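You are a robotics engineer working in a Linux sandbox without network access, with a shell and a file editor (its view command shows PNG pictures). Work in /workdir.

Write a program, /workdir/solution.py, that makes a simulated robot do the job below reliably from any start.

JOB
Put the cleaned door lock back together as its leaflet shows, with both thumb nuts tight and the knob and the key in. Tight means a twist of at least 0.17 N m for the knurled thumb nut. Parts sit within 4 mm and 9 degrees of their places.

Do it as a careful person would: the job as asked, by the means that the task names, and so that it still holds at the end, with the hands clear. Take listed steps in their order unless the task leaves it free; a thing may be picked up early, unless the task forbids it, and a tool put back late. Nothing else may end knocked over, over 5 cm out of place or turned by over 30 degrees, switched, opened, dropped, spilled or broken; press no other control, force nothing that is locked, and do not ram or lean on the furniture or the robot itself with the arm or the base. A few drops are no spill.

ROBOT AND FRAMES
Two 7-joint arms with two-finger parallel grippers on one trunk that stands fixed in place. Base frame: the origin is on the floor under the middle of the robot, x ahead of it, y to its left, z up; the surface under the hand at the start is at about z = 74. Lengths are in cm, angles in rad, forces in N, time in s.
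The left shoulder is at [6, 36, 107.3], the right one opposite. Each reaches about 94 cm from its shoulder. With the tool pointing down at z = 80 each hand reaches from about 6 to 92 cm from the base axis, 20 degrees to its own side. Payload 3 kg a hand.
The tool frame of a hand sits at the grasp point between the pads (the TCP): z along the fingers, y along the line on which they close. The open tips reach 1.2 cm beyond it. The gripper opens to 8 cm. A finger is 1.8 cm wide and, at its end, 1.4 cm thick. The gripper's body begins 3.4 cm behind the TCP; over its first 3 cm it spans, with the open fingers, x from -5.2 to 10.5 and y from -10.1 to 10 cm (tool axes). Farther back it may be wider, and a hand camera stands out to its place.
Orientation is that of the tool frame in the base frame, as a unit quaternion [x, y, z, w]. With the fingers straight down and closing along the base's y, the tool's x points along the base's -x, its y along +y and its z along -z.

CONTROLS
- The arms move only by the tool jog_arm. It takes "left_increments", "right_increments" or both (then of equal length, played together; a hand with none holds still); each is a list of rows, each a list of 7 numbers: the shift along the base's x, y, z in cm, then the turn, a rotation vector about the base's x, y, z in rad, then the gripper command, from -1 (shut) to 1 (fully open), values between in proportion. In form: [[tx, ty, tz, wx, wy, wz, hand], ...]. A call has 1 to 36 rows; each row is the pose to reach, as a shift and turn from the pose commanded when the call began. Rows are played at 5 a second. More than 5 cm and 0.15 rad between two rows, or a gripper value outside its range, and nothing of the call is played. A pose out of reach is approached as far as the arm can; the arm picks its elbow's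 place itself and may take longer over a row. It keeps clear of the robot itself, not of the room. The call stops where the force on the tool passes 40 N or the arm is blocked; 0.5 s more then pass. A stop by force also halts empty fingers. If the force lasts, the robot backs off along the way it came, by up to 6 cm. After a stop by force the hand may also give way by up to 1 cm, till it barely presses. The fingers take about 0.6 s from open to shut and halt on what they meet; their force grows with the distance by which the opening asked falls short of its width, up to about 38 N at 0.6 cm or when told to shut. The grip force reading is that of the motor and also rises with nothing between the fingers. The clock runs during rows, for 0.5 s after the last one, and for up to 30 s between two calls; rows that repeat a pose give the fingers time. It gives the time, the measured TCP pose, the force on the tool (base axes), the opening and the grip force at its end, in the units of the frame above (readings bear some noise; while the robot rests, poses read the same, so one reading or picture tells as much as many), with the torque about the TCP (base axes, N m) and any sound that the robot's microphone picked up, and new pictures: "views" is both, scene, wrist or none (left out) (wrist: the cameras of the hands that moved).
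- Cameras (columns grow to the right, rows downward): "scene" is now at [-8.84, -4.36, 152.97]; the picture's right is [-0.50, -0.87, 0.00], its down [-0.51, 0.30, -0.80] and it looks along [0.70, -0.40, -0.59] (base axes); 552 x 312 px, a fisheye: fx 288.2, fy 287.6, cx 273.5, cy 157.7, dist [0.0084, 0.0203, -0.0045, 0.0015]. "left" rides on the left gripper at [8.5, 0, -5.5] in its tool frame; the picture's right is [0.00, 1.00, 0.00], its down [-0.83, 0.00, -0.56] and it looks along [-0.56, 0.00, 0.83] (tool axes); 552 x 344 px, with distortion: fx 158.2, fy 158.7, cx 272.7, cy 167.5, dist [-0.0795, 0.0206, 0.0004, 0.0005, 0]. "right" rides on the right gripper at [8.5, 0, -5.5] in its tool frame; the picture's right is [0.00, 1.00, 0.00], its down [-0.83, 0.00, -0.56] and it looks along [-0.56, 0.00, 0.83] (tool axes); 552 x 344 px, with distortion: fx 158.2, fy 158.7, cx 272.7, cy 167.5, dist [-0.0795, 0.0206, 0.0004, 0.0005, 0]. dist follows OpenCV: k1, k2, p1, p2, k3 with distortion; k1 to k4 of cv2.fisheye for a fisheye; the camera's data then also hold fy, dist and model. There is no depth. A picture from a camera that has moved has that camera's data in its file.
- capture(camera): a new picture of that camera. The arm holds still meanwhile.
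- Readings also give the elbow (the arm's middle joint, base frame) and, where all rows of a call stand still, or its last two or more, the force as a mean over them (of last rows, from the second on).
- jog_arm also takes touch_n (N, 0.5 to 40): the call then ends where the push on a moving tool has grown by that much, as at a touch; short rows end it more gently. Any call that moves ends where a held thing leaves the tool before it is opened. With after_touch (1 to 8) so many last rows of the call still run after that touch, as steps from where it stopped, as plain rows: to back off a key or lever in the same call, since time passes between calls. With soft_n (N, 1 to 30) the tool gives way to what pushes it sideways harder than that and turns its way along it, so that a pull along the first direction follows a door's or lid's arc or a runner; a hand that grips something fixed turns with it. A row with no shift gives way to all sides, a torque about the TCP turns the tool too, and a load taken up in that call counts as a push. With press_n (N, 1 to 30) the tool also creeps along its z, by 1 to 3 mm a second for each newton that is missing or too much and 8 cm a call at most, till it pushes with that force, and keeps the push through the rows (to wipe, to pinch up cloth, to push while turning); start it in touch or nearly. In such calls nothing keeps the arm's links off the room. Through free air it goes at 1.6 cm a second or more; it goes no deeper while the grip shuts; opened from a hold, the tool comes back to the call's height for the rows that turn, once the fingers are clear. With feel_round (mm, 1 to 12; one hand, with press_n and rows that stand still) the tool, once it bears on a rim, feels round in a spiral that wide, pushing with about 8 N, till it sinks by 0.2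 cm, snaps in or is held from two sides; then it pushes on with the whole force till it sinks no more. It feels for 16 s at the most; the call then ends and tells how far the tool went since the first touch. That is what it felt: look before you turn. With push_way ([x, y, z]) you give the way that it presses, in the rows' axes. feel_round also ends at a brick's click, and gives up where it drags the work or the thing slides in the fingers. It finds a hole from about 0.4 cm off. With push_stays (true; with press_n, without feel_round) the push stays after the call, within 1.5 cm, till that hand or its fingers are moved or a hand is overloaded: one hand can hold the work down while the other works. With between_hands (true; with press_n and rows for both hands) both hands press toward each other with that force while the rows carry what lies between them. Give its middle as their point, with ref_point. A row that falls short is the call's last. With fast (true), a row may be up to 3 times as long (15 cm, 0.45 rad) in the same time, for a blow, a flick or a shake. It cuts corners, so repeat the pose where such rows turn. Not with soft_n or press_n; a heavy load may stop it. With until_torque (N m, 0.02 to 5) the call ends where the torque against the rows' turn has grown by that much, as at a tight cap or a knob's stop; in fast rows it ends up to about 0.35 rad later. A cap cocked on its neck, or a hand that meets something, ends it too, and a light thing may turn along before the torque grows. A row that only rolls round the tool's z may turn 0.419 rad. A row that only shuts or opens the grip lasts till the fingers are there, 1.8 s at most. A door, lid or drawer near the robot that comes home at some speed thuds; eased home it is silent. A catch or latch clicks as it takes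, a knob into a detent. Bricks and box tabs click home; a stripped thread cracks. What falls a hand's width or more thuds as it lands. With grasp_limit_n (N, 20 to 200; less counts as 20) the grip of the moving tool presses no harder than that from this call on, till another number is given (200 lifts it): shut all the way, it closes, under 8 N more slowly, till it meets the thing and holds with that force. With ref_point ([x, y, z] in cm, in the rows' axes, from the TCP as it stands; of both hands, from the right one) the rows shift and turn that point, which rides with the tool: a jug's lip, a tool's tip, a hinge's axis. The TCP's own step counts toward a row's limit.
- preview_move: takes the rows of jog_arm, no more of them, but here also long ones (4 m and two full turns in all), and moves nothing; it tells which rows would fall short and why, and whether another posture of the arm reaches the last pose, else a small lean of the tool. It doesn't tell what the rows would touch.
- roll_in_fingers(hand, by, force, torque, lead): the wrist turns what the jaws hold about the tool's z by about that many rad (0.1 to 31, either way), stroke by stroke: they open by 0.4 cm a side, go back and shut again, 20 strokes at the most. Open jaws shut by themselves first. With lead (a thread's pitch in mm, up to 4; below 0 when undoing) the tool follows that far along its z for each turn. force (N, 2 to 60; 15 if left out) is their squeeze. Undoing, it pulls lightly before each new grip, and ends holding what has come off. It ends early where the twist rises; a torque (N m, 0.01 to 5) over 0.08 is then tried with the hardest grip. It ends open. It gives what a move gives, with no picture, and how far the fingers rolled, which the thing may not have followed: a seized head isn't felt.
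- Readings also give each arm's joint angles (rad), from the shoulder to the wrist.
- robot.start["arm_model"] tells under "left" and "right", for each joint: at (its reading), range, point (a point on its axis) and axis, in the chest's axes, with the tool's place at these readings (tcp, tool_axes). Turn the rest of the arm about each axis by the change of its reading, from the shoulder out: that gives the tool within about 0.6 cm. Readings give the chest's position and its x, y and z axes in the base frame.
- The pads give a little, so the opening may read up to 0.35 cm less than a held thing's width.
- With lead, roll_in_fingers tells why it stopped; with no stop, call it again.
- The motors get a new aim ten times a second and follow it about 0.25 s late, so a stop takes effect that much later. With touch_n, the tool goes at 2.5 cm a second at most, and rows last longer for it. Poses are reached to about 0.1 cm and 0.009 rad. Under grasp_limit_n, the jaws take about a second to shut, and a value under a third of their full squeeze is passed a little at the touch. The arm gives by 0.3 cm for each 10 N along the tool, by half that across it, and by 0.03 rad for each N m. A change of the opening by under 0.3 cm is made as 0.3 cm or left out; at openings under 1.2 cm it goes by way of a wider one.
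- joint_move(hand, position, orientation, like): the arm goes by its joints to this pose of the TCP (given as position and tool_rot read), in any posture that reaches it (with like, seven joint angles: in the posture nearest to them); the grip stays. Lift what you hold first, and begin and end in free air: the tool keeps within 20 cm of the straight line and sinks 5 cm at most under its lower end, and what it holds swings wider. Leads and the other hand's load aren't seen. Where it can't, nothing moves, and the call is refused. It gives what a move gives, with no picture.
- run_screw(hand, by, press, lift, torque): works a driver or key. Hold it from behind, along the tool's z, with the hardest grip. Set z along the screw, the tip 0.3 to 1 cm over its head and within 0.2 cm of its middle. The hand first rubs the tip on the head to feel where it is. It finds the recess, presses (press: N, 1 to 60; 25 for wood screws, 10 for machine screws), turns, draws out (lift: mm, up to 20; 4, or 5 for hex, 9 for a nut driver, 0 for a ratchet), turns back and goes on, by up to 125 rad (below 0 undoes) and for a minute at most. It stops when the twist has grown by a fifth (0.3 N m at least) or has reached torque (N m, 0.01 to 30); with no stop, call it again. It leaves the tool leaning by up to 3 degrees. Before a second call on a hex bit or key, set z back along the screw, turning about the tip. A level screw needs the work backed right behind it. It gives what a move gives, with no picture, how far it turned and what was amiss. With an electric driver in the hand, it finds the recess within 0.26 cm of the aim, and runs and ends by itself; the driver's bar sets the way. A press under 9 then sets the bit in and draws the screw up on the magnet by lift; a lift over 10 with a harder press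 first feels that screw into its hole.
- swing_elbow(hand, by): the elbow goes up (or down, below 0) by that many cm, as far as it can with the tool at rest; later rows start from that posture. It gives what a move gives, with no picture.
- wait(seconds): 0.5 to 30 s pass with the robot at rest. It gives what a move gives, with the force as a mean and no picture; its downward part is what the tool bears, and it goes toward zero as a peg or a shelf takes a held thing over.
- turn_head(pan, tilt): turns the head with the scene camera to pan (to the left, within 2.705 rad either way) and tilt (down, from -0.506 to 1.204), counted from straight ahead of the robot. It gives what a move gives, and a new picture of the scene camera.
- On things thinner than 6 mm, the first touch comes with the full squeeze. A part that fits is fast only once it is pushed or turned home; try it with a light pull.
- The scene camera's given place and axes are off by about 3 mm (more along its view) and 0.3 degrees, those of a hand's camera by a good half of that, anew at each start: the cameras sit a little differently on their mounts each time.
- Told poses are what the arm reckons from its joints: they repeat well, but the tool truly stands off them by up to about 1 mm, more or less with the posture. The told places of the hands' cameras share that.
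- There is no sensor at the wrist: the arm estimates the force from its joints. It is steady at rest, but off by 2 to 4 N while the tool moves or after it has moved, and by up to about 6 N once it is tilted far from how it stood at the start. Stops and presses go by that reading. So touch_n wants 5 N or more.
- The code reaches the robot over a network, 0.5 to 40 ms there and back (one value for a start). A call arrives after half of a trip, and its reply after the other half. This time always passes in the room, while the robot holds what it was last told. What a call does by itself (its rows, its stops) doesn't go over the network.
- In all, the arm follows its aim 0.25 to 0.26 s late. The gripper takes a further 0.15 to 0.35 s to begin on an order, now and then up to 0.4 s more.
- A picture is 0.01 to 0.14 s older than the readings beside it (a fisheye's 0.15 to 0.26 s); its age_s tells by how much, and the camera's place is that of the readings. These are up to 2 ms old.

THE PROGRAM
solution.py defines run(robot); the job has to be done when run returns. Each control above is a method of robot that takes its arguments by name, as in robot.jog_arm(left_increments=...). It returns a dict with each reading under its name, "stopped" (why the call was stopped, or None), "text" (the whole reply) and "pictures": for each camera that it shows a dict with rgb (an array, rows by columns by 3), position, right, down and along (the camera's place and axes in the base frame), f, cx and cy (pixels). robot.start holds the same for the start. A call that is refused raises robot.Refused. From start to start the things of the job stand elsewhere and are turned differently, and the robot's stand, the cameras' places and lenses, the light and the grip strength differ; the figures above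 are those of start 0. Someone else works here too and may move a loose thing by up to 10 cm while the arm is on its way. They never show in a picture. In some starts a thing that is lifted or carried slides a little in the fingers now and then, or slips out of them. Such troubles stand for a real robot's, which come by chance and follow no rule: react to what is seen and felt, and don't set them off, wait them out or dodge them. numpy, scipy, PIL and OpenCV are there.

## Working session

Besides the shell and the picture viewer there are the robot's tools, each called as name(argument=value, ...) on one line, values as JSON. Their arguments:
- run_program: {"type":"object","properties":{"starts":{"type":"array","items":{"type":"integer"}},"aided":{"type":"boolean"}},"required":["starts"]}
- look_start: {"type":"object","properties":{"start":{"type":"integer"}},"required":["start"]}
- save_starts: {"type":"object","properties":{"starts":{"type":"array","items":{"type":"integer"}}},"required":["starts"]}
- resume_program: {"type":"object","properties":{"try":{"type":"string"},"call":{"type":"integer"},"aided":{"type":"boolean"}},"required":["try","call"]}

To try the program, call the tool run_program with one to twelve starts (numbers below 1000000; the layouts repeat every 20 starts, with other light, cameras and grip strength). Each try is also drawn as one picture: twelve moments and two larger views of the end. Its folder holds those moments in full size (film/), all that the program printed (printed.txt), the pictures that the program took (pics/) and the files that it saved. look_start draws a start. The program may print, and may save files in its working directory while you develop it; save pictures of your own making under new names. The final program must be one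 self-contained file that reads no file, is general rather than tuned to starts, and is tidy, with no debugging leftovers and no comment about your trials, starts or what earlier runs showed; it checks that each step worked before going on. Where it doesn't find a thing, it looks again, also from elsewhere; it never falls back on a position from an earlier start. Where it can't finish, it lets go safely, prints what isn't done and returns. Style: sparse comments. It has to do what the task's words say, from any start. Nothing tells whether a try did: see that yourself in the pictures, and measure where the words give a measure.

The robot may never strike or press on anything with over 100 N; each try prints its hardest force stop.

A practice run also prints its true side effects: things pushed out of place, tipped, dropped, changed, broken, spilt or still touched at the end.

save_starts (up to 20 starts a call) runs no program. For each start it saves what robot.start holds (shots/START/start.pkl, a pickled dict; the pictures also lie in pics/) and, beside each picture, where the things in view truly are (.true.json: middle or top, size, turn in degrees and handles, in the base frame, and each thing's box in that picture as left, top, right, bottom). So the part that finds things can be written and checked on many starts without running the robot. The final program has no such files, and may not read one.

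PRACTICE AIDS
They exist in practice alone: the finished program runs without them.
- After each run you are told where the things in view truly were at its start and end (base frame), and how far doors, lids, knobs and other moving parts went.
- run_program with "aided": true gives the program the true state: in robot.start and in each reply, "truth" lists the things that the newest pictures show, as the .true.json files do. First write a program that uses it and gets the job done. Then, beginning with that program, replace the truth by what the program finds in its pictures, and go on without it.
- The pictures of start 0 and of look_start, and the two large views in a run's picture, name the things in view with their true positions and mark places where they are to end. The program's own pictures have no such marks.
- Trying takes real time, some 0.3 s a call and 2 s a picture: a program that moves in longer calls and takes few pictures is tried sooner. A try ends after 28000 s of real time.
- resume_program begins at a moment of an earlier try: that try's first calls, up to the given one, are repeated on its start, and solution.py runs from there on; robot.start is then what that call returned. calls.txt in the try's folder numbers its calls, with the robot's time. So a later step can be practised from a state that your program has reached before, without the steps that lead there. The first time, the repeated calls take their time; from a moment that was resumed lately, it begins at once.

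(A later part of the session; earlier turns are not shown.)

```bash
cd /workdir && cat runs/012_start22/log.txt | cut -c1-220 | head -150
```

```text
[25 56s]    ! jog_arm stopped in row 12 (right hand): TOUCH
[25 56s] calibrate right origin [47.87 -6.51 74.9 ] yaw -90.0 tilt 0.0 mount [ 0.17 -0.06  0.18] [-0.3  0.1  0. ] (8s)
[44 82s] survey dea:1.07@-21,-5 bra:1.16@15,-6 cop:1.12@15,-12 lat:1.11@-3,-13 fol:1.12@11,-18 spr:0.88@15,20 cov:1.09@-18,7 fir:0.95@22,11 sec:1.00@-11,-3 key:0.75@23,3 kno:0.96@-4,9 (33s)
[51 120s] inspect v16 dead bolt 1.12 [-21.29  -5.46  -0.02] yaw -93.4 tilt 0.0 true-est [-0.02  0.18  0.04] yaw -93 tilt 0 
[51 120s] next_move right knob cost 0.0 open 6.2 lean 0 -> [14.8  3.2  0.3] yaw 0.0 tilt 0.0 
[57 130s] inspect v19 knob 0.81 [-3.87  8.77  0.13] yaw -88.4 tilt 0.0 true-est [ 0.06  0.15 -0.13] yaw -90 tilt 0 
[57 130s] next_move right knob cost 0.0 open 6.2 lean 0 -> [14.8  3.2  0.3] yaw 0.0 tilt 0.0 
[65 148s] pick w 4.29/4.4 F 21.5 hold [-0.06  0.    0.03] 
[71 159s] check_hold v23 0.44 [ 0.03 -0.02  0.  ] [ 0.1 -0.  -0. ] loose 0.54 [ 0.19 -0.03 -0.06] [ 0.1  5.1 -0. ] lock [0. 0.] 0.0 
[73 161s] check_hold v24 0.38 [ 0.01 -0.03  0.  ] [ 0.  0. -0.] loose 0.55 [ 0.22 -0.04 -0.05] [ 0.   4.9 -0. ] lock [0. 0.] 0.0 
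[77 168s]    ! jog_arm stopped in row 2 (right hand): TOUCH
[77 168s] insert short 0.12 
[79 171s] next_move right dead bolt cost 0.0 open 4.4 lean 0 -> lock 
[89 191s] pick w 2.58/2.56 F 21.7 hold [-0.05  0.   -0.  ] 
[92 195s] check_hold v26 0.29 [ 0.03 -0.01  0.  ] [ 0.  -0.2  0.1] loose 0.33 [ 0.07 -0.01 -0.01] [ 0.  -0.4  0.1] lock [0.04 0.03] -0.1 
[94 197s] check_hold v27 0.23 [ 0.04 -0.01  0.  ] [ 0.  -0.3  0.1] loose 0.27 [ 0.08 -0.01  0.01] [ 0.1 -0.3  0.1] lock [-0.03  0.  ] -0.1 
[99 204s] insert short 0.06 
[110 227s] verify v28 dead bolt OK 0.73 off [-0.06 -0.    0.1 ] [ 0.8 -0.3 -0.6] lock 0.57 [-0.02  0.05  0.  ] [ 0.  -0.  -0.1] true-est [-0.06  0.09  0.02] yaw -1 tilt 0 
[118 237s] inspect v31 brass lever 0.89 [15.   -5.98  0.99] yaw 0.0 tilt 0.0 true-est [0.01 0.11 0.03] yaw 0 tilt 0 
[118 237s] next_move right brass lever cost 1.0 open 7.6 lean 0 -> lock 
[125 250s] pick w 5.68/5.76 F 21.8 hold [0.02 0.   0.02] 
[129 254s] check_hold v35 0.56 [-0.01  0.   -0.  ] [ 0.  -0.3 -0. ] loose 0.75 [ 0.03 -0.   -0.07] [ 0.  -2.7 -0. ] lock [ 0.04 -0.  ] -0.0 
[131 256s] check_hold v36 0.57 [-0.02 -0.   -0.  ] [-0.  -0.3  0. ] loose 0.76 [ 0.03 -0.   -0.08] [-0.1 -2.3  0. ] lock [ 0.02 -0.02] 0.1 
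[136 262s]    ! jog_arm stops so far: 1, the hardest at 40 N stopped in row 10 (right hand): the force on the tool passed its limit at 40 N (the readings are from after the stop)
[136 262s] insert short 0.31 
[145 272s] verify v37 brass lever OK 0.78 off [ 0.03 -0.03  0.24] [ 0.4  0.1 -0. ] lock 0.56 [-0.12  0.03  0.  ] [ 0. -0.  0.] true-est [-0.02  0.12 -0.02] yaw 0 tilt 0 
[151 279s] inspect v40 copper lever 1.19 [ 14.99 -12.01   0.99] yaw 0.1 tilt 0.0 true-est [0.02 0.14 0.04] yaw 0 tilt 0 
[151 279s] next_move right copper lever cost 0.0 open 4.4 lean 0 -> lock 
[159 293s] pick w 2.52/2.56 F 21.6 hold [0.02 0.   0.03] 
[160 294s]    ! jog_arm stops so far: 1, the hardest at 40 N stopped in row 1 (right hand): the held thing left the tool
[160 294s] insert TROUBLE the right arm was stopped on its way: stopped in row 1 (right hand): the held thing left the tool; the commanded pose is now the measured one
[162 297s] recover  
[175 324s] inspect v44 copper lever 0.96 [ 14.96 -12.09   0.97] yaw 0.2 tilt 0.0 true-est [-0.05  0.12  0.05] yaw 0 tilt 0 
[175 324s] next_move right copper lever cost 0.0 open 4.4 lean 0 -> lock 
[183 340s] pick w 2.49/2.56 F 22.3 hold [0.02 0.   0.06] 
[186 343s] check_hold v48 0.28 [-0.09  0.03 -0.  ] [ 0.  -0.4  0. ] loose 0.37 [-0.17  0.03  0.06] [ 0.  -1.6  0.1] lock [ 0.02 -0.01] -0.1 
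[188 346s] check_hold v49 0.27 [-0.08  0.01 -0.  ] [ 0.  -0.3  0. ] loose 0.40 [-0.3   0.03  0.18] [ 0.  -2.9  0.1] lock [-0.02 -0.02] 0.0 
[191 350s]    ! jog_arm stops so far: 1, the hardest at 40 N stopped in row 9 (right hand): TOUCH
[191 350s] insert short 0.27 
[200 359s] verify v50 copper lever OK 0.69 off [-0.    0.09  0.2 ] [-0.4  0.4 -2.9] lock 0.59 [-0.09 -0.15  0.  ] [ 0.  -0.   0.1] true-est [-0.02  0.19  0.06] yaw -3 tilt 0 
[206 364s] inspect v53 latch 1.07 [ -3.4  -13.21   0.  ] yaw 67.2 tilt 0.0 true-est [-0.01  0.15  0.02] yaw 67 tilt 0 
[206 364s] next_move right latch cost 0.0 open 2.6 lean 0 -> lock 
[215 382s] pick w 0.78/0.8 F 21.9 hold [-0.01  0.   -0.02] 
[219 387s] check_hold v57 0.50 [-0.01 -0.02 -0.  ] [-0.  -0.  -0.2] loose 0.61 [ 0.02 -0.02 -0.09] [-0.1  0.1 -0.3] lock [0.02 0.01] -0.1 
[221 389s] check_hold v58 0.46 [-0.04 -0.02 -0.  ] [-0.   0.1 -0.2] loose 0.59 [-0.   -0.02 -0.12] [-0.1  0.3 -0.3] lock [0.02 0.  ] -0.0 
[226 397s]    ! jog_arm stops so far: 1, the hardest at 40 N stopped in row 17 (right hand): TOUCH
[226 397s] insert short 0.08 
[235 407s] verify v59 latch OK 0.70 off [-0.   -0.06  0.16] [ 0.5  0.  -0.6] lock 0.54 [-0.07 -0.11  0.  ] [ 0.  -0.   0.2] true-est [-0.07  0.11 -0.04] yaw 0 tilt 0 
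[241 418s] inspect v62 follower 0.90 [ 11.35 -17.92  -0.04] yaw 126.6 tilt 0.0 true-est [0.04 0.14 0.05] yaw 126 tilt 0 
[241 418s] next_move right follower cost 0.0 open 3.4 lean 0 -> lock 
[248 432s] pick w 1.59/1.64 F 22.2 hold [-0.06  0.    0.05] 
[252 440s] check_hold v66 0.58 [0.13 0.   0.  ] [-0.  -0.1  0. ] loose 0.70 [ 0.16  0.   -0.01] [-0.1 -1.6  0. ] lock [-0.02 -0.03] -0.0 
[254 442s] check_hold v67 0.48 [0.1 0.  0. ] [-0.  -0.1  0. ] loose 0.67 [ 0.19 -0.   -0.03] [-0.  -2.3  0. ] lock [ 0.01 -0.  ] 0.0 
[259 449s]    ! jog_arm stops so far: 1, the hardest at 40 N stopped in row 9 (right hand): TOUCH
[259 449s] insert short 0.11 
[270 463s] verify v68 follower OK 0.60 off [ 0.03 -0.03  0.1 ] [ 1.1 -0.6 -3.3] lock 0.57 [-0.08 -0.14  0.  ] [ 0.  -0.   0.1] true-est [-0.04  0.11  0.01] yaw -3 tilt 0 
[277 479s] inspect v71 spring 0.65 [13.44 19.77 -0.97] yaw -176.7 tilt 3.7 true-est [  9.58 -36.32   0.97] yaw -86 tilt 0 
[277 479s] next_move TROUBLE there is no room to take the spring
[279 486s] recover  
[279 486s] next_move TROUBLE there is no room to take the spring
[281 491s] recover  
[281 491s] next_move TROUBLE there is no room to take the spring
[283 496s] recover  
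[283 496s] next_move TROUBLE there is no room to take the spring
[285 502s] recover  
[285 502s] next_move TROUBLE there is no room to take the spring
[287 507s] recover  
[287 507s] next_move TROUBLE there is no room to take the spring
[289 512s] recover  
[289 512s] next_move TROUBLE there is no room to take the spring
[291 518s] recover  
[291 518s] next_move TROUBLE there is no room to take the spring
[293 523s] recover  
[293 523s] next_move TROUBLE there is no room to take the spring
[295 528s] recover  
[295 528s] next_move TROUBLE there is no room to take the spring
[297 534s] recover  
[297 534s] END
```

```bash
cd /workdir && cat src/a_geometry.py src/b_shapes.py
```

```text
"""Reassemble the door lock in the order of its leaflet. Lengths are in cm, poses are 4x4 matrices."""
import itertools
from dataclasses import dataclass, replace
from functools import cache, cached_property

import cv2
import numpy as np
from scipy import ndimage
from scipy.spatial import cKDTree
from scipy.spatial.transform import Rotation

X, Y, Z = np.eye(3)
rad = np.radians


class Trouble(Exception):
    """A step can't be carried out as planned."""


def unit(v):
    return v / (np.linalg.norm(v, axis=-1, keepdims=True) + 1e-12)


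def turn(vector):
    return cv2.Rodrigues(np.asarray(vector, float))[0]


def rotvec(matrix):
    return Rotation.from_matrix(matrix[:3, :3]).as_rotvec()


def frame(origin=(0, 0, 0), axes=np.eye(3)):
    pose = np.eye(4)
    pose[:3, :3], pose[:3, 3] = axes, origin
    return pose


def inv(pose):
    return frame(-pose[:3, 3] @ pose[:3, :3], pose[:3, :3].T)


def apply(pose, points):
    return np.asarray(points, float) @ pose[:3, :3].T + pose[:3, 3]


def shifted(pose, by):
    return frame(pose[:3, 3] + by, pose[:3, :3])


def twisted(pose, twist, about):
    axes = turn(twist[3:])
    return frame(about + twist[:3] + axes @ (pose[:3, 3] - about), axes @ pose[:3, :3])


def twist_between(a, b):
    return np.r_[b[:3, 3] - a[:3, 3], rotvec(b @ inv(a))]


def angle(a, b):
    return np.arccos(np.clip(unit(a) @ unit(b), -1, 1))


def aligning(a, b):
    """The shortest turn that takes direction a to b."""
    axis = np.cross(a, b)
    if np.linalg.norm(axis) < 1e-9:
        axis = np.cross(a, [0.6, 0.8, 0.1])
    return turn(unit(axis) * angle(a, b))


def tool_axes(yaw, pitch=0.0):
    """Fingers down, the camera facing the way of yaw; pitch raises the camera's side."""
    return turn(Z * yaw) @ turn(Y * pitch) @ np.diag([-1.0, 1, -1])


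def box(x0, x1, y0, y1):
    return np.array([[x0, y0], [x1, y0], [x1, y1], [x0, y1]], float)


def disc(x, y, radius):
    return np.array([x, y, radius], float)


def mirrored(*half):
    return np.array([*half, *[(x, -y) for x, y in half[::-1]]], float)


def within(ring, x, y):
    if ring.ndim == 1:
        return np.hypot(x - ring[0], y - ring[1]) < ring[2]
    inside = False
    for (ax, ay), (bx, by) in zip(ring, np.roll(ring, -1, 0)):
        if ay != by:
            inside = inside ^ (((ay > y) != (by > y)) & (x < (bx - ax) * (y - ay) / (by - ay) + ax))
    return inside


def line(a, b, spacing):
    count = max(2, int(np.linalg.norm(b - a) / spacing))
    return a + (np.arange(count)[:, None] + 0.5) / count * (b - a), np.tile(unit(b - a), (count, 1))


def circle(centre, u, v, spacing):
    count = max(8, int(2 * np.pi * np.linalg.norm(u) / spacing))
    a = np.arange(count)[:, None] * 2 * np.pi / count
    return centre + np.cos(a) * u + np.sin(a) * v, unit(np.cos(a) * v - np.sin(a) * u)


class Prism:
    """An outline with holes, extruded along one of the axes."""

    def __init__(self, low, high, *rings, axis=2):
        self.low, self.high, self.rings = low, high, rings
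        self.order = [i for i in range(3) if i != axis] + [axis]
        self.back = np.argsort(self.order)

    def bounds(self):
        ring = self.rings[0]
        flat = ring if ring.ndim == 2 else ring[:2] + [[-ring[2]], [ring[2]]]
        return np.array([[*flat.min(0), self.low], [*flat.max(0), self.high]])[:, self.back]

    def holds(self, *xyz):
        x, y, z = (xyz[i] for i in self.order)
        inside = within(self.rings[0], x, y)
        for hole in self.rings[1:]:
            inside = inside & ~within(hole, x, y)
        return inside & (z > self.low) & (z < self.high)

    def upright(self, x, y, spacing):
        return line(np.array([x, y, self.low]), np.array([x, y, self.high]), spacing)

    def creases(self, spacing):
        found = []
        for ring, z in itertools.product(self.rings, (self.low, self.high)):
            if ring.ndim == 1:
                found.append(circle(np.array([*ring[:2], z]), X * ring[2], Y * ring[2], spacing))
                continue
            corners = np.c_[ring, np.full(len(ring), z)]
            for before, a, b in zip(np.roll(corners, 1, 0), corners, np.roll(corners, -1, 0)):
                found.append(line(a, b, spacing))
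                if z == self.low and angle(a - before, b - a) > 0.6:
                    found.append(self.upright(*a[:2], spacing))
        return [(p[:, self.back], t[:, self.back]) for p, t in found]

    def contours(self, eye, spacing):
        ring = self.rings[0]
        if ring.ndim == 2:
            return []
        dx, dy = eye[self.order][:2] - ring[:2]
        if np.hypot(dx, dy) <= ring[2]:
            return []
        sides = np.arctan2(dy, dx) + np.arccos(ring[2] / np.hypot(dx, dy)) * np.array([1, -1])
        found = [self.upright(ring[0] + ring[2] * np.cos(a), ring[1] + ring[2] * np.sin(a), spacing) for a in sides]
        return [(p[:, self.back], t[:, self.back]) for p, t in found]


class Ball:
    def __init__(self, centre, radii):
        self.centre, self.radii = np.array(centre, float), np.array(radii, float)

    def bounds(self):
        return np.array([self.centre - self.radii, self.centre + self.radii])

    def holds(self, *xyz):
        return sum(((v - c) / r) ** 2 for v, c, r in zip(xyz, self.centre, self.radii)) < 1

    def creases(self, spacing):
        return []

    def contours(self, eye, spacing):
        eye = (eye - self.centre) / self.radii
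        u = unit(np.cross(eye, [0.6, 0.8, 0.1])) * np.sqrt(1 - 1 / (eye @ eye))
        points, tangents = circle(eye / (eye @ eye), u, np.cross(unit(eye), u), spacing / self.radii.max())
        return [(self.centre + points * self.radii, unit(tangents * self.radii))]


class Shape:
    """A union of solids, which tells its visible edges and what it hides."""

    def __init__(self, *solids, spacing=0.08, cell=0.04):
        self.solids, self.spacing, self.cell = solids, spacing, cell
        corners = np.vstack([solid.bounds() for solid in solids])
        self.low, self.high = corners.min(0), corners.max(0)
        self.centre, self.radius = (self.low + self.high) / 2, np.linalg.norm(self.high - self.low) / 2
        self.origin = self.low - 2.5 * cell

    def holds(self, x, y, z):
        return np.any(np.broadcast_arrays(*[solid.holds(x, y, z) for solid in self.solids]), axis=0)

    @cached_property
    def filled(self):
        return self.holds(*np.ix_(*[np.arange(a, b + 3 * self.cell, self.cell) for a, b in zip(self.origin, self.high)]))

    @cached_property
    def core(self):
        return ndimage.binary_erosion(self.filled)

    @cached_property
    def shell(self):
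        return self.origin + self.cell * np.argwhere(self.filled & ~self.core)

    @cached_property
    def skin(self):
        points = np.random.default_rng(0).permutation(self.shell)
        return points[np.sort(np.unique(np.floor(points / (2.5 * self.spacing)), axis=0, return_index=True)[1])]

    @cached_property
    def probes(self):
        """A few points of the skin, from the centre; their normals; and whether there is room in front of them."""
        points, around = self.skin[:160], np.array(list(itertools.product((-2, 0, 2), repeat=3)))
        cells = np.rint((points - self.origin) / self.cell).astype(int)
        normals = unit(-1.0 * self.filled[tuple((cells[:, None] + around).transpose(2, 0, 1))] @ around)
        return points - self.centre, normals, self.tree.query(points + 0.55 * normals)[0] > 0.45

    @cached_property
    def tree(self):
        return cKDTree(self.skin)

    @cached_property
    def creases(self):
        found = [piece for solid in self.solids for piece in solid.creases(self.spacing)]
        points, tangents = (np.vstack(column) for column in zip(*found))
        u = unit(np.cross(tangents, np.where(np.abs(tangents[:, 2:]) > 0.9, X, Z)))
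        around = [self.holds(*(points + 0.02 * (np.cos(a) * u + np.sin(a) * np.cross(tangents, u))).T)
                  for a in (np.arange(12) + 0.5) * np.pi / 6]
        keep = ~np.isin(np.sum(around, 0), (0, 6, 12))
        return points[keep], tangents[keep]

    def hides(self, points, eye):
        rays = unit(eye - points) + 1e-9
        a, b = (self.low - points) / rays, (self.high - points) / rays
        enter, leave = np.maximum(np.minimum(a, b).max(1), self.cell), np.maximum(a, b).min(1)
        leave = np.minimum(leave, np.linalg.norm(eye - points, axis=1))
        hidden, met = np.zeros(len(points), bool), np.flatnonzero(leave > enter)
        if len(met):
            count = int(np.clip((leave - enter)[met].max() / (2 * self.cell), 8, 70))
            along = enter[met, None] + (leave - enter)[met, None] * (np.arange(count) + 0.5) / count
            cells = np.rint((points[met, None] + along[..., None] * rays[met, None] - self.origin) / self.cell)
            hidden[met] = self.core[tuple(cells.astype(int).transpose(2, 0, 1))].any(1)
        return hidden

    def edges(self, eye):
        found = [self.creases] + [piece for solid in self.solids for piece in solid.contours(eye, self.spacing)]
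        points, tangents = (np.vstack(column) for column in zip(*found))
        seen = ~self.hides(points, eye)
        return points[seen], tangents[seen]


def hand_boxes(opening):
    """The hand as boxes (low corner, high corner) in the tool frame; the first six are the fingers."""
    half = opening / 2
    finger = [((-0.9, half, -0.6), (0.9, half + 1.4, 1.2)), ((-1.0, half, -1.3), (1.0, half + 1.9, -0.6)),
              ((-1.05, half, -3.4), (1.05, half + 2.65, -1.3))]
    other = [((a[0], -b[1], a[2]), (b[0], -a[1], b[2])) for a, b in finger]
    return np.array(finger + other + [
        ((-2.2, -10.2, -4.5), (2.2, 10.2, -3.4)), ((-3.0, -10.4, -10.0), (3.0, 10.4, -4.5)),
        ((-5.3, -1.9, -8.5), (-2.7, 1.9, -4.4)), ((2.7, -1.0, -10.0), (7.5, 1.0, -6.5)),
        ((-5.5, -5.5, -28.0), (5.5, 5.5, -10.0)), ((7.4, -1.9, -9.0), (11.0, 1.9, -4.6))])


@cache
def hand_points():
    """Points over the shut hand, piece by piece."""
    def faces(low, high, spacing):
        lines = [np.linspace(a, b, int(np.ceil((b - a) / spacing)) + 1) for a, b in zip(low, high)]
        points = np.stack(np.meshgrid(*lines), -1).reshape(-1, 3)
        return points[np.any(points == high, 1) | np.any(points[:, :2] == low[:2], 1)]

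    boxes = hand_boxes(1e-6)
    return dict(corners=np.array([(x, y, 1.2) for x in (-0.9, 0.9) for y in (-1.4, -1e-6, 1e-6, 1.4)]),
                tips=np.vstack([faces(*b, 0.36) for b in boxes[[0, 3]]]),
                body=np.vstack([faces(*b, max(1, 0.2 * (b[1, 2] - b[0, 2]))) for b in boxes[6:]]),
                fingers=np.vstack([faces(*b, 0.55) for b in boxes[[1, 2, 4, 5]]]))


def lowest_of_hand(tools, openings):
    """The height of the hand's lowest point, for many poses."""
    up, boxes = tools[..., 2, :3], hand_boxes(0)
    lowest = up @ boxes.mean(1).T - np.abs(up) @ (boxes[:, 1] - boxes[:, 0]).T / 2
    lowest[..., :6] -= np.abs(up[..., 1:2]) * openings[:, None] / 2
    return tools[..., 2, 3] + lowest.min(-1)


# The lock's frame lies under the middle of the case, with the bolts' heads toward -x and the latch at +y.
# The board's frame is the same while the case stands where it was found.
FLOOR, LEDGE, RIM, STUD_TOP = 0.3, 2.0, 2.3, 3.0
STUDS = ((-5.0, 0.7), (5.4, -2.4))
PIN, HUB, KEYHOLE = (0.7, -1.6), (2.2, 2.4), (-1.4, -3.8)
TABLE, HOME = -0.9, np.eye(4)
KNOB_HOLDER, KEY_HOLDER = (14.8, 3.2), (22.6, 3.2)
BRASS_REST, COPPER_REST, COVER_REST = (15, -6), (15, -12), (-18, 6.5)

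CASE = Shape(
    Prism(0, FLOOR, box(-7.5, 7.5, -5, 5)),
    Prism(FLOOR, RIM, np.array([(-7.5, -3.0), (-7.5, -5), (7.5, -5), (7.5, 5), (-7.5, 5), (-7.5, 3.4), (-7.15, 3.4),
                                (-7.15, 4.65), (7.15, 4.65), (7.15, -4.65), (-7.15, -4.65), (-7.15, -3.0)])),
    Prism(FLOOR, RIM, box(-7.5, -7.15, -0.2, 1.4)),
    *[Prism(FLOOR, LEDGE, box(6.58, 7.15, 4.05, 4.65) * signs) for signs in itertools.product((1, -1), (1, -1))],
    *[Prism(FLOOR, LEDGE, disc(*stud, 0.47)) for stud in STUDS],
    *[Prism(LEDGE, STUD_TOP - 0.1, disc(*stud, 0.29)) for stud in STUDS],
    Prism(FLOOR, 1.75, disc(*PIN, 0.27)),
    Prism(FLOOR, 0.43, disc(*HUB, 1.1), disc(*HUB, 0.9)),
    Prism(FLOOR, 0.4, disc(*KEYHOLE, 0.6), disc(*KEYHOLE, 0.42)),
    *[Prism(FLOOR, 0.7, box(-4.6, -4.1, 2.4 + 0.48 * s, 2.4 + 0.82 * s)) for s in (1, -1)],
    *[Prism(FLOOR, 0.55, box(4.9, 6.6, 2.4 + 0.63 * s, 2.4 + 0.92 * s)) for s in (1, -1)],
    spacing=0.12, cell=0.05)
DEAD_BOLT = Shape(
    Prism(0, 1.55, box(-5.5, -2.2, -1.28, 1.28)),
    Prism(0, 0.3, box(-2.2, 5.47, -1.1, 1.1), box(2.88, 4.72, -0.36, 0.36)),
    Prism(0.3, 1.23, disc(0.67, 0, 0.25)), spacing=0.1)
LEVER = Shape(Prism(
    0, 0.35, mirrored((-2.9, 1.0), (-2.82, 1.19), (-2.62, 1.28), (0.45, 1.28), (2.28, 0.83), (2.62, 0.62), (2.86, 0.2)),
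    disc(1.98, 0, 0.33), mirrored((-2.1, 0.57), (-1.32, 0.57), (-1.32, 0.28), (-0.82, 0.28), (-0.82, 0.57), (-0.05, 0.57))))
LATCH = Shape(
    Prism(0, 1.55, np.array([(-6.4, -0.88), (-6.4, -0.35), (-5.33, 0.88), (-3.67, 0.88), (-3.67, -0.88)])),
    Prism(0, 1.07, box(-3.67, 1.77, -0.4, 0.4)),
    Prism(0, 0.82, box(1.77, 6.38, -2.02, 2.02), box(2.2, 5.83, -1.59, 1.59)), spacing=0.1)
FOLLOWER = Shape(
    Prism(0, 1.58, disc(0, 0, 0.82), box(-0.4, 0.4, -0.4, 0.4)),
    *[Prism(0.38, 1.0, box(-0.25, 0.25, 0.7 * s, 1.35 * s)) for s in (1, -1)], spacing=0.06)
SPRING = Shape(Prism(-1.5, 1.5, disc(0, 0.6, 0.58), axis=0), spacing=0.06)
COVER = Shape(
    Prism(0, 0.28, box(-7.04, 7.04, -4.53, 4.53), *[disc(*stud, 0.33) for stud in STUDS], disc(*HUB, 0.57),
          disc(*KEYHOLE, 0.38), box(-2.68, -1.7, KEYHOLE[1] - 0.22, KEYHOLE[1] + 0.22)),
    Prism(0.28, 1.4, disc(*HUB, 1.39), disc(*HUB, 0.57)), spacing=0.12, cell=0.05)
NUT = Shape(Prism(0, 0.43, disc(0, 0, 0.72), disc(0, 0, 0.28)), Prism(0.43, 1.3, disc(0, 0, 1.19), disc(0, 0, 0.28)),
            spacing=0.06)
KEY = Shape(
    Prism(0, 4.6, disc(0, 0, 0.28)),
    Prism(-0.22, 0.22, disc(0, 5.6, 1.2), disc(0, 5.6, 0.72), axis=1),
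    Prism(-0.12, 0.12, box(-1.2, -0.2, 0.3, 1.2), axis=1), spacing=0.06)
KNOB = Shape(
    Prism(0, 2.55, box(-0.35, 0.35, -0.35, 0.35)), Prism(2.55, 2.95, disc(0, 0, 1.03)),
    Prism(2.95, 3.8, disc(0, 0, 0.8)), Ball((0, 0, 4.95), (2.2, 2.2, 1.45)), spacing=0.06)
HOLDERS = Shape(
    Prism(0, 3.0, box(-2.2, 2.2, -2.2, 2.2) + KNOB_HOLDER, disc(*KNOB_HOLDER, 0.6)),
    Prism(0, 2.0, box(-2.35, 2.35, -1.6, 1.6) + KEY_HOLDER),
    *[Prism(0, 0.95, box(x - 0.4, x + 0.4, -3.5, 3.5) + COVER_REST) for x in (-4, 4)],
    *[Prism(0, 0.95, box(x - 0.4, x + 0.4, -0.8, 0.8) + rest) for x in (-1.6, 1.2) for rest in (BRASS_REST, COPPER_REST)],
    spacing=0.12, cell=0.08)
BOARD = Shape(Prism(TABLE, 0, box(-26.5, 26.5, -19.5, 13.5)), spacing=0.16, cell=0.15)
```

```bash
cd /workdir && cat src/c_vision.py src/c_w_search.py src/d_arm.py
```

```text
MATERIALS = ("brass", "copper", "blue", "steel", "black", "table")


def ramp(value, low, high):
    return np.clip((value - low) / (high - low), 0, 1)


class View:
    """A picture from a hand's camera, with the state of that hand."""

    def __init__(self, picture, arm):
        self.arm, self.told_tool, self.hand = arm, arm.told, hand_boxes(arm.width)
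        self.rgb, self.lens = picture["rgb"], picture["dist"]
        self.focal, self.middle = np.array([picture["f"], picture["fy"]]), np.array([picture["cx"], picture["cy"]])
        axes = Rotation.from_matrix(np.c_[picture["right"], picture["down"], picture["along"]]).as_matrix()
        self.told = frame(picture["position"], axes)

    @property
    def pose(self):
        return inv(self.arm.origin) @ self.told @ self.arm.mount

    @property
    def tool(self):
        return inv(self.arm.origin) @ self.told_tool

    @property
    def eye(self):
        return self.pose[:3, 3]

    def project(self, points):
        local = apply(inv(self.pose), points)
        x, y = (np.clip(local[..., i] / np.maximum(local[..., 2], 1e-3), -3, 3) for i in (0, 1))
        k1, k2, p1, p2, k3 = self.lens
        square = x * x + y * y
        scale = 1 + square * (k1 + square * (k2 + square * k3))
        return self.middle + self.focal * np.stack([x * scale + 2 * p1 * x * y + p2 * (square + 2 * x * x),
                                                    y * scale + 2 * p2 * x * y + p1 * (square + 2 * y * y)], -1)

    def frames(self, pixels):
        return np.all((pixels > 3) & (pixels < [self.rgb.shape[1] - 4, 0.8 * self.rgb.shape[0]]), -1)

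    def behind_fingers(self, points):
        start = apply(inv(self.tool), points)[:, None]
        rays = apply(inv(self.tool), self.eye) - start + 1e-9
        a, b = (self.hand[:6, 0] - 0.05 - start) / rays, (self.hand[:6, 1] + 0.05 - start) / rays
        return np.any(np.maximum(np.minimum(a, b).max(2), 0) < np.maximum(a, b).min(2), 1)

    @cached_property
    def features(self):
        red, green, blue = np.sqrt(cv2.GaussianBlur(self.rgb.astype(np.float32), (0, 0), 0.5) / 255 + 0.02).T
        return np.ascontiguousarray(np.array([(red + green + blue) / 3, 1.5 * (red - green), 1.5 * (green - blue)]).T)

    @cached_property
    def unblocked(self):
        mask = np.ones(self.rgb.shape[:2], np.float32)
        for low, high in self.hand[:6]:
            corners = self.project(apply(self.tool, list(itertools.product(*zip(low - 0.15, high + 0.15)))))
            cv2.fillConvexPoly(mask, cv2.convexHull(np.int32(corners)), 0)
        mask[int(0.8 * len(mask)):] = mask[:2] = mask[:, :2] = mask[:, -2:] = 0
        return mask

    @cached_property
    def colours(self):
        """How much each pixel looks like each of MATERIALS, judged against the wood; last, whether it counts."""
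        red, green, blue = np.log(cv2.GaussianBlur(self.rgb.astype(np.float32), (0, 0), 0.7) + 8).transpose(2, 0, 1)
        tones, wood = np.dstack([red - green, green - blue, green]), np.array([0.15, 0.3, 4.9])
        for width in (0.14, 0.08):
            alike = np.all(np.abs(tones - wood) < [0.7 * width, width, 1.2], 2) & (self.unblocked > 0)
            wood = np.median(tones[alike], 0) if alike.sum() > 500 else wood
        warm, yellow, light = (tones - np.float32(wood)).transpose(2, 0, 1)
        grey, blued = ramp(0.54 * warm - 0.84 * yellow, 0.05, 0.12), ramp(-yellow, 0.36, 0.46)
        brass = np.minimum(ramp(yellow, 0.12, 0.28), ramp(yellow - 2 * warm, -0.05, 0.15))
        table = ramp(-warm, 0.08, 0.14) * ramp(warm, -0.42, -0.34) * (1 - grey) * (1 - blued) * (1 - brass)
        maps = dict(table=table, brass=brass, copper=ramp(warm - 0.4 * yellow, 0.14, 0.24), blue=blued,
                    steel=grey * (1 - blued) * ramp(light, -1.0, -0.6), black=grey * (1 - blued) * ramp(-light, 0.2, 0.6))
        return np.dstack([maps[name] for name in MATERIALS] + [np.ones_like(grey)]) * self.unblocked[..., None]

    def outline(self, shape, pose, others):
        """The points of a shape's edges that this view should show, and the normals to them in the picture."""
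        points, tangents = shape.edges(apply(inv(pose), self.eye))
        placed = apply(pose, points)
        pixels = self.project(placed)
        along = self.project(apply(pose, points + 0.01 * tangents)) - pixels
        seen = self.frames(pixels) & (np.linalg.norm(along, axis=1) > 0.02) & ~self.behind_fingers(placed)
        for other, at in others:
            seen[seen] = ~other.hides(apply(inv(at), placed[seen]), apply(inv(at), self.eye))
        return points[seen], unit(along[seen])[:, ::-1] * [-1, 1]

    def nearest_edges(self, pixels, normals, reach):
        """How far along each normal the picture has an edge, and how strong it is, from 0 to 1."""
        steps = np.arange(-reach - 1, reach + 1.01, 0.5)
        spots = pixels[:, None] + steps[:, None] * normals[:, None]
        profile = sum(sample(self.features, spots + side * normals[:, None, ::-1] * [-1, 1], cv2.INTER_CUBIC)
                      for side in (-1, 0, 1)) / 3
        slope = np.linalg.norm(profile[:, 2:] - profile[:, :-2], axis=2)
        before, at, after, steps = slope[:, :-2], slope[:, 1:-1], slope[:, 2:], steps[2:-2]
        merit = ((at >= before) & (at >= after)) * np.minimum(at, 0.08) ** 0.7 * np.exp(-1.4 * (steps / reach) ** 2)
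        best = np.arange(len(pixels)), merit.argmax(1)
        offset = steps[best[1]] + 0.25 * (before - after)[best] / np.minimum((before - 2 * at + after)[best], -1e-6)
        found = merit[best] > 0
        return offset * found, np.clip((at[best] - 0.008) / 0.04, 0, 1) * found


def sample(image, pixels, interpolation=cv2.INTER_LINEAR):
    flat = pixels.reshape(-1, 2).astype(np.float32)
    rows = np.resize(flat, (len(flat) // 1000 + 1, 1000, 2))
    values = cv2.remap(image, rows, None, interpolation, borderMode=cv2.BORDER_REPLICATE)
    return values.reshape(-1, *image.shape[2:])[:len(flat)].reshape(pixels.shape[:-1] + image.shape[2:])


FREE = np.array([3, 3, 3, 1, 1, 1.0])
UPRIGHT = np.array([3, 3, 3, 1e-5, 1e-5, 1])
LEVEL = np.array([3, 3, 1e-5, 1e-5, 1e-5, 1])
MOUNT_PLAY = np.array([0.2, 0.2, 0.2, 0.004, 0.004, 0.004])


def fit(shape, pose, views, play=FREE, axes=np.eye(3), others=(), reaches=(4, 3, 2, 1.5, 1.5), calibrate=None):
    """Moves a shape till its edges lie on those in the views; returns its pose and the share of edges that do.

    play is the doubt in the pose, as shifts along and turns about axes. calibrate is an arm whose camera is fitted too.
    """
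    basis = np.kron(np.eye(2), axes)
    doubt = np.r_[play, MOUNT_PLAY] if calibrate else play
    gone, support = np.zeros(len(doubt)), 0.0
    for reach in reaches:
        matches = []
        for view in views:
            points, normals = view.outline(shape, pose, others)
            if len(points):
                pixels = view.project(apply(pose, points))
                offsets, strength = view.nearest_edges(pixels, normals, reach)
                matches.append((view, points, normals, pixels + offsets[:, None] * normals, strength))
        if not matches:
            return pose, 0.0
        for _ in range(3):
            centre, rows, errors = apply(pose, shape.centre), [], []
            for view, points, normals, targets, _ in matches:
                placed = apply(pose, points)
                pixels = view.project(placed)
                slope = np.sum((view.project(placed + 0.01 * np.eye(3)[:, None]) - pixels) * normals, 2).T / 0.01
                row = np.c_[slope, np.cross(placed - centre, slope)] @ basis
                if calibrate:
                    own = np.c_[slope, np.cross(placed - view.eye, slope)] @ np.kron(np.eye(2), view.pose[:3, :3])
                    row = np.c_[row, -own]
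                rows.append(row * doubt)
                errors.append(np.sum((targets - pixels) * normals, 1))
            rows, errors = np.vstack(rows), np.concatenate(errors)
            strength = np.concatenate([match[4] for match in matches])
            weighted = rows.T * strength ** 2 / (1 + (4 * errors / reach) ** 2)
            step = np.linalg.solve(weighted @ rows + np.eye(len(doubt)), weighted @ errors - gone)
            gone += step
            pose = twisted(pose, basis @ (step * doubt)[:6], centre)
            if calibrate:
                calibrate.mount = calibrate.mount @ twisted(np.eye(4), (step * doubt)[6:], np.zeros(3))
        support = float(np.mean(strength * np.exp(-(errors / 0.7) ** 2)))
    return pose, support


def calibrate(arm, views, lock, others):
    """Finds how a hand's camera sits on its mount, and where the arm takes the lock to be, from views of the case."""
    results = []
    for shift in np.vstack([np.zeros(3), 0.35 * np.eye(3), -0.35 * np.eye(3)]):
        arm.mount = frame(shift)
        results.append((*fit(CASE, lock, views, LEVEL, others=others, reaches=(6, 4, 3, 2), calibrate=arm), arm.mount))
    seen, _, arm.mount = max(results, key=lambda result: result[1])
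    seen, support = fit(CASE, seen, views, LEVEL, others=others, reaches=(2, 1.5, 1.5), calibrate=arm)
    stripes = np.array([(0.88, y, z) for y in (-5.47, -4.97, 4.97, 5.47) for z in np.linspace(-0.4, 0.8, 8)])
    for _ in range(3):
        errors = []
        for view in views:
            offsets, strength = view.nearest_edges(view.project(apply(view.tool, stripes)), np.tile(X[:2], (32, 1)), 2.5)
            errors.append(np.where(strength > 0.3, offsets, np.nan).reshape(4, -1))
        aside = np.nanmean(np.nanmedian(np.hstack(errors), 1)) * np.linalg.norm(CAMERA) / views[0].focal[0]
        arm.mount = arm.mount @ frame(-X * aside)
    seen, _ = fit(CASE, seen, views, LEVEL, others=others, reaches=(1.5, 1.5))
    arm.origin = arm.origin @ seen @ inv(lock)
    return support


def find_case(view, span=45, cell=0.25):
    """The pose of the case in a view from above, and how sure that is: a dark rim with light around it."""
    line = np.arange(-span, span, cell)
    grid = np.stack(np.meshgrid(line, line, [RIM / 2], indexing="ij"), -1)[:, :, 0]
    dark = sample(view.colours[..., MATERIALS.index("black")], view.project(grid))
    near = np.stack(np.meshgrid(*[np.arange(-11, 11.1, cell)] * 2, indexing="ij"), -1)
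    guesses = []
    for yaw in np.arange(0, np.pi, rad(6)):
        out = (np.abs(near @ turn(Z * yaw)[:2, :2]) - CASE.high[:2]).max(2)
        rim, around = (out < 0) & (out > -0.8), (out > 0.8) & (out < 2)
        response = cv2.filter2D(dark, -1, rim / rim.sum() - around / around.sum())
        for at in np.argwhere((response > 0.3) & (response == ndimage.maximum_filter(response, 25))):
            guesses.append((response[tuple(at)], grid[tuple(at)] * [1, 1, 0], yaw))
    guesses = sorted(guesses, key=lambda guess: -guess[0])[:8]
    return max((fit(CASE, frame(spot, turn(Z * (yaw + flip))), [view], LEVEL, reaches=(5, 4, 3, 2, 1.5))
                for _, spot, yaw in guesses for flip in (0, np.pi)), key=lambda result: result[1], default=(HOME, 0))


class Hull:
    """How much each cell of a block of space shows one material in all the views."""

    def __init__(self, views, material, low, high, cell):
        self.low, self.cell = low, cell
        self.grid = np.stack(np.meshgrid(*[np.arange(a, b, cell) for a, b in zip(low, high)], indexing="ij"), -1)
        shown, counted = sum(sample(view.colours[..., [MATERIALS.index(material), -1]], view.project(self.grid))
                             for view in views).transpose(3, 0, 1, 2)
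        self.values = (shown / np.maximum(counted, min(len(views), 2))) ** 2

    def at(self, points):
        return ndimage.map_coordinates(self.values, np.moveaxis((points - self.low) / self.cell, -1, 0), order=1)

    def clear(self, shape, pose):
        """Takes out what a thing that is known already accounts for."""
        cells = np.rint((apply(pose, shape.skin) - self.low) / self.cell).astype(int)
        cells = cells[np.all((cells[:, :2] >= 0) & (cells[:, :2] < self.values.shape[:2]), 1)]
        taken = np.zeros(self.values.shape[:2], bool)
        taken[cells[:, 0], cells[:, 1]] = True
        self.values[ndimage.binary_dilation(taken, iterations=round(0.5 / self.cell))] = 0

    def match(self, shape, axes, centres):
        """For many poses at once: the material on the shape's upper side, less that just beside it."""
        points, normals, beside = shape.probes
        up = axes[:, 2] @ normals.T
        inside, outside = (self.at(centres[:, None] + (points + gap * normals) @ axes.transpose(0, 2, 1))
                           for gap in (-0.1, 0.55))
        return (np.average(inside, 1, np.maximum(up, 0) + 0.1)
                - 0.8 * np.average(outside, 1, beside * (1 - up ** 2) + 1e-6))

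    def search(self, shape, ground, allowed, count=600):
        """Likely poses of the shape, the best first. ground gives the height under points."""
        rng = np.random.default_rng(0)
        top = self.values.max(2)
        odds = (top * (1.05 - ndimage.uniform_filter(top, round(7 / self.cell))) ** 2 * allowed(self.grid[:, :, 0])).ravel()
        spots = self.grid[:, :, 0].reshape(-1, 3)[rng.choice(len(odds), count, p=(odds + 1e-9) / (odds + 1e-9).sum())]
        spots[:, 2] = rng.choice([0, 0, 1], count)
        odd = rng.random(count) < 0.5
        turns = Rotation.from_rotvec(Z * rng.uniform(0, 2 * np.pi, (count, 1)))
        turns = turns * Rotation.from_rotvec(odd[:, None] * rng.normal(size=(count, 3)) * rng.choice([0.4, 1.5], (count, 1)))

        def rate(turns, spots):
            axes, centres = turns.as_matrix(), spots * [1, 1, 0]
            placed = centres[:, None] + shape.probes[0] @ axes.transpose(0, 2, 1)
            centres[:, 2] = (ground(placed) - placed[..., 2]).max(1) + spots[:, 2]
            return self.match(shape, axes, centres) - 0.06 * spots[:, 2] - 0.06 * odd - ~allowed(centres), centres

        merit, centres = rate(turns, spots)
        for size in np.geomspace(1, 0.12, 30):
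            spin = size * rng.normal(size=(count, 3)) * np.where(odd[:, None], 1, Z) * min(0.6, 1.6 / shape.radius)
            new_turns = Rotation.from_rotvec(spin) * turns
            new_spots = spots + size * rng.normal(size=(count, 3)) * (0.4 + 0.15 * shape.radius) * [1, 1, 0.4]
            new_spots[:, 2] = np.clip(new_spots[:, 2], 0, 2.5)
            new_merit, new_centres = rate(new_turns, new_spots)
            better = new_merit > merit
            turns[better], spots[better] = new_turns[better], new_spots[better]
            merit[better], centres[better] = new_merit[better], new_centres[better]
        order = np.argsort(-merit)
        return [frame(centre - axes @ shape.centre, axes) for centre, axes in zip(centres[order], turns.as_matrix()[order])]


WORK_SPOT = (45, -5, 74.9)
CAMERA = np.array([8.5, 0, -5.5])


def camera_at(point, yaw, pitch=0.0):
    """The tool pose that puts the hand's camera at a point."""
    axes = tool_axes(yaw, pitch)
    return frame(point - axes @ CAMERA, axes)


class Arm:
    """One arm with its hand camera. Its poses are in the board's frame, which it takes to lie at origin."""

    def __init__(self, robot, side):
        self.robot, self.side = robot, side
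        self.outward = 1 if side == "left" else -1
        model = robot.start["arm_model"][side]
        chest = frame(robot.start["chest position"], np.array(robot.start["chest axes"]).T)
        self.zero, self.limits = np.array(model["at"]), np.array(model["range"])
        self.pivots, self.axes = apply(chest, model["point"]), unit(np.array(model["axis"]) @ chest[:3, :3].T)
        self.zero_pose = chest @ frame(model["tcp"], Rotation.from_matrix(np.array(model["tool_axes"]).T).as_matrix())
        self.mount, self.origin, self.calibrated = np.eye(4), frame(WORK_SPOT), False
        self.read(robot.start)
        self.commanded, self.opening = self.told, 8.0

    @property
    def pose(self):
        return inv(self.origin) @ self.told

    @property
    def aim(self):
        return inv(self.origin) @ self.commanded

    def read(self, reply):
        def own(name):
            return np.array(reply[f"{self.side}_{name}"])

        self.told = frame(own("position"), Rotation.from_quat(own("tool_rot")).as_matrix())
        self.joints, self.width = own("joint angles"), float(own("width"))
        self.force, self.torque = own("contact_force"), own("ft_torque")
        return reply

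    def chain(self, joints):
        """The tool's pose, and each joint's pivot and axis."""
        moved, pivots, axes = np.eye(4), [], []
        for pivot, axis, by in zip(self.pivots, self.axes, joints - self.zero):
            pivots.append(apply(moved, pivot))
            axes.append(moved[:3, :3] @ axis)
            spin = turn(axis * by)
            moved = moved @ frame(pivot - spin @ pivot, spin)
        return moved @ self.zero_pose, np.array(pivots), np.array(axes)

    def solve(self, pose, joints):
        """Joint angles for a pose, with the third joint left as it is."""
        joints, free = np.array(joints, float), [0, 1, 3, 4, 5, 6]
        for _ in range(25):
            at, pivots, axes = self.chain(joints)
            error = np.r_[(pose[:3, 3] - at[:3, 3]) / 30, cv2.Rodrigues(pose[:3, :3] @ at[:3, :3].T)[0].ravel()]
            if np.abs(error).max() < 1e-3:
                joints[6] = (joints[6] - self.limits[6].mean() + np.pi) % (2 * np.pi) - np.pi + self.limits[6].mean()
                return joints
            jacobian = np.c_[np.cross(axes, at[:3, 3] - pivots) / 30, axes][free]
            step = np.linalg.solve(jacobian @ jacobian.T + 1e-4 * np.eye(6), jacobian @ error)
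            joints[free] += step * min(1, 0.6 / np.abs(step).max())
        return None

    def posture(self, pose):
        """A posture clear of the joints' ends, with the elbow up and not out toward the room."""
        pose = self.origin @ pose
        to = pose[:3, 3] - self.pivots[0]
        heading = np.arctan2(to[1], to[0]) * self.axes[0, 2]
        guess = np.array([heading, 0.4, 0, 2.2, 0, 0.6, 0])
        guess[6] = rotvec(inv(self.chain(guess)[0]) @ pose)[2]
        for swing in (0, 0.3, -0.3, 0.6, -0.6, 0.9, -0.9):
            guess[2] = swing
            joints = self.solve(pose, guess)
            if joints is None:
                if swing == 0:
                    return None
                continue
            margin = np.minimum(joints - self.limits[:, 0], self.limits[:, 1] - joints)
            elbow_out = (self.chain(joints)[1][3, 1] - self.pivots[0, 1]) * self.outward
            if np.all(margin > [0.1, 0.1, 0.1, 0.015, 0.1, 0.1, 0.25]) and elbow_out < 3.5:
                return joints
        return None

    def swing_to(self, pose):
        joints, pose = self.posture(pose), self.origin @ pose
        if joints is None:
            raise Trouble(f"the {self.side} arm can't reach that far")
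        try:
            reply = self.robot.joint_move(hand=self.side, position=pose[:3, 3].tolist(), like=joints.tolist(),
                                          orientation=Rotation.from_matrix(pose[:3, :3]).as_quat().tolist())
        except self.robot.Refused as refusal:
            raise Trouble(f"the {self.side} arm can't get there: {refusal}") from None
        self.commanded = self.told if self.read(reply)["stopped"] else pose
        if reply["stopped"]:
            raise Trouble(f"the {self.side} arm was stopped: {reply['stopped']}")

    def follow(self, poses, **options):
        """Goes through the poses, a fifth of a second each; tells why it stopped on the way, if it did."""
        for first in range(0, len(poses), 20):
            way = [self.origin @ pose for pose in poses[first:first + 20]]
            rows = [[*twist_between(self.commanded, pose).tolist(), self.opening / 4 - 1] for pose in way]
            reply = self.read(self.robot.jog_arm(**{f"{self.side}_increments": rows}, **options))
            self.commanded = self.told if reply["stopped"] or "out of reach" in reply["text"] else way[-1]
            if reply["stopped"] or np.linalg.norm((self.told - way[-1])[:3, 3]) > 2:
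                return reply["stopped"] or "out of reach"
        return None

    def line_to(self, pose, step=3.0, start=None):
        start = self.aim if start is None else start
        twist = twist_between(start, pose)
        count = int(np.ceil(max(np.linalg.norm(twist[:3]) / step, np.linalg.norm(twist[3:]) / 0.14, 0.5)))
        return [twisted(start, twist * (i + 1) / count, start[:3, 3]) for i in range(count)]

    def way_to(self, goal, step):
        """Poses from here to the goal, much as turning each joint evenly would give them."""
        joints = self.posture(goal)
        if joints is None:
            raise Trouble(f"the {self.side} arm can't reach that far")
        count = max(np.linalg.norm((goal - self.aim)[:3, 3]) / step, np.abs(joints - self.joints).max() / 0.1)
        shares = np.linspace(0, 1, int(count) + 2)
        way = [inv(self.origin) @ self.chain(self.joints + share * (joints - self.joints))[0] for share in shares]
        first, last = twist_between(way[0], self.aim), twist_between(way[-1], goal)
        return [twisted(pose, first + share * (last - first), pose[:3, 3]) for share, pose in zip(shares, way)]

    def move(self, pose, step=3.0, rest=1, **options):
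        return self.follow(self.line_to(pose, step) + [pose] * rest, **options)

    def settle(self, pose, within=0.035):
        """Goes to the pose and takes out what friction leaves of the way."""
        self.move(pose, step=1.5)
        for _ in range(3):
            error = twist_between(self.pose, pose)
            if np.linalg.norm(error[:2]) < within and abs(error[2]) < 0.1 and np.linalg.norm(error[3:]) < within / 7:
                break
            self.move(twisted(self.aim, 0.8 * np.clip(error, -0.15, 0.15), self.aim[:3, 3]))

    def set_opening(self, opening):
        self.opening = float(np.clip(opening, 0, 8))
        return self.follow([self.aim] * 3)

    def look(self):
        return View(self.robot.capture(camera=self.side)["pictures"][self.side], self)
```

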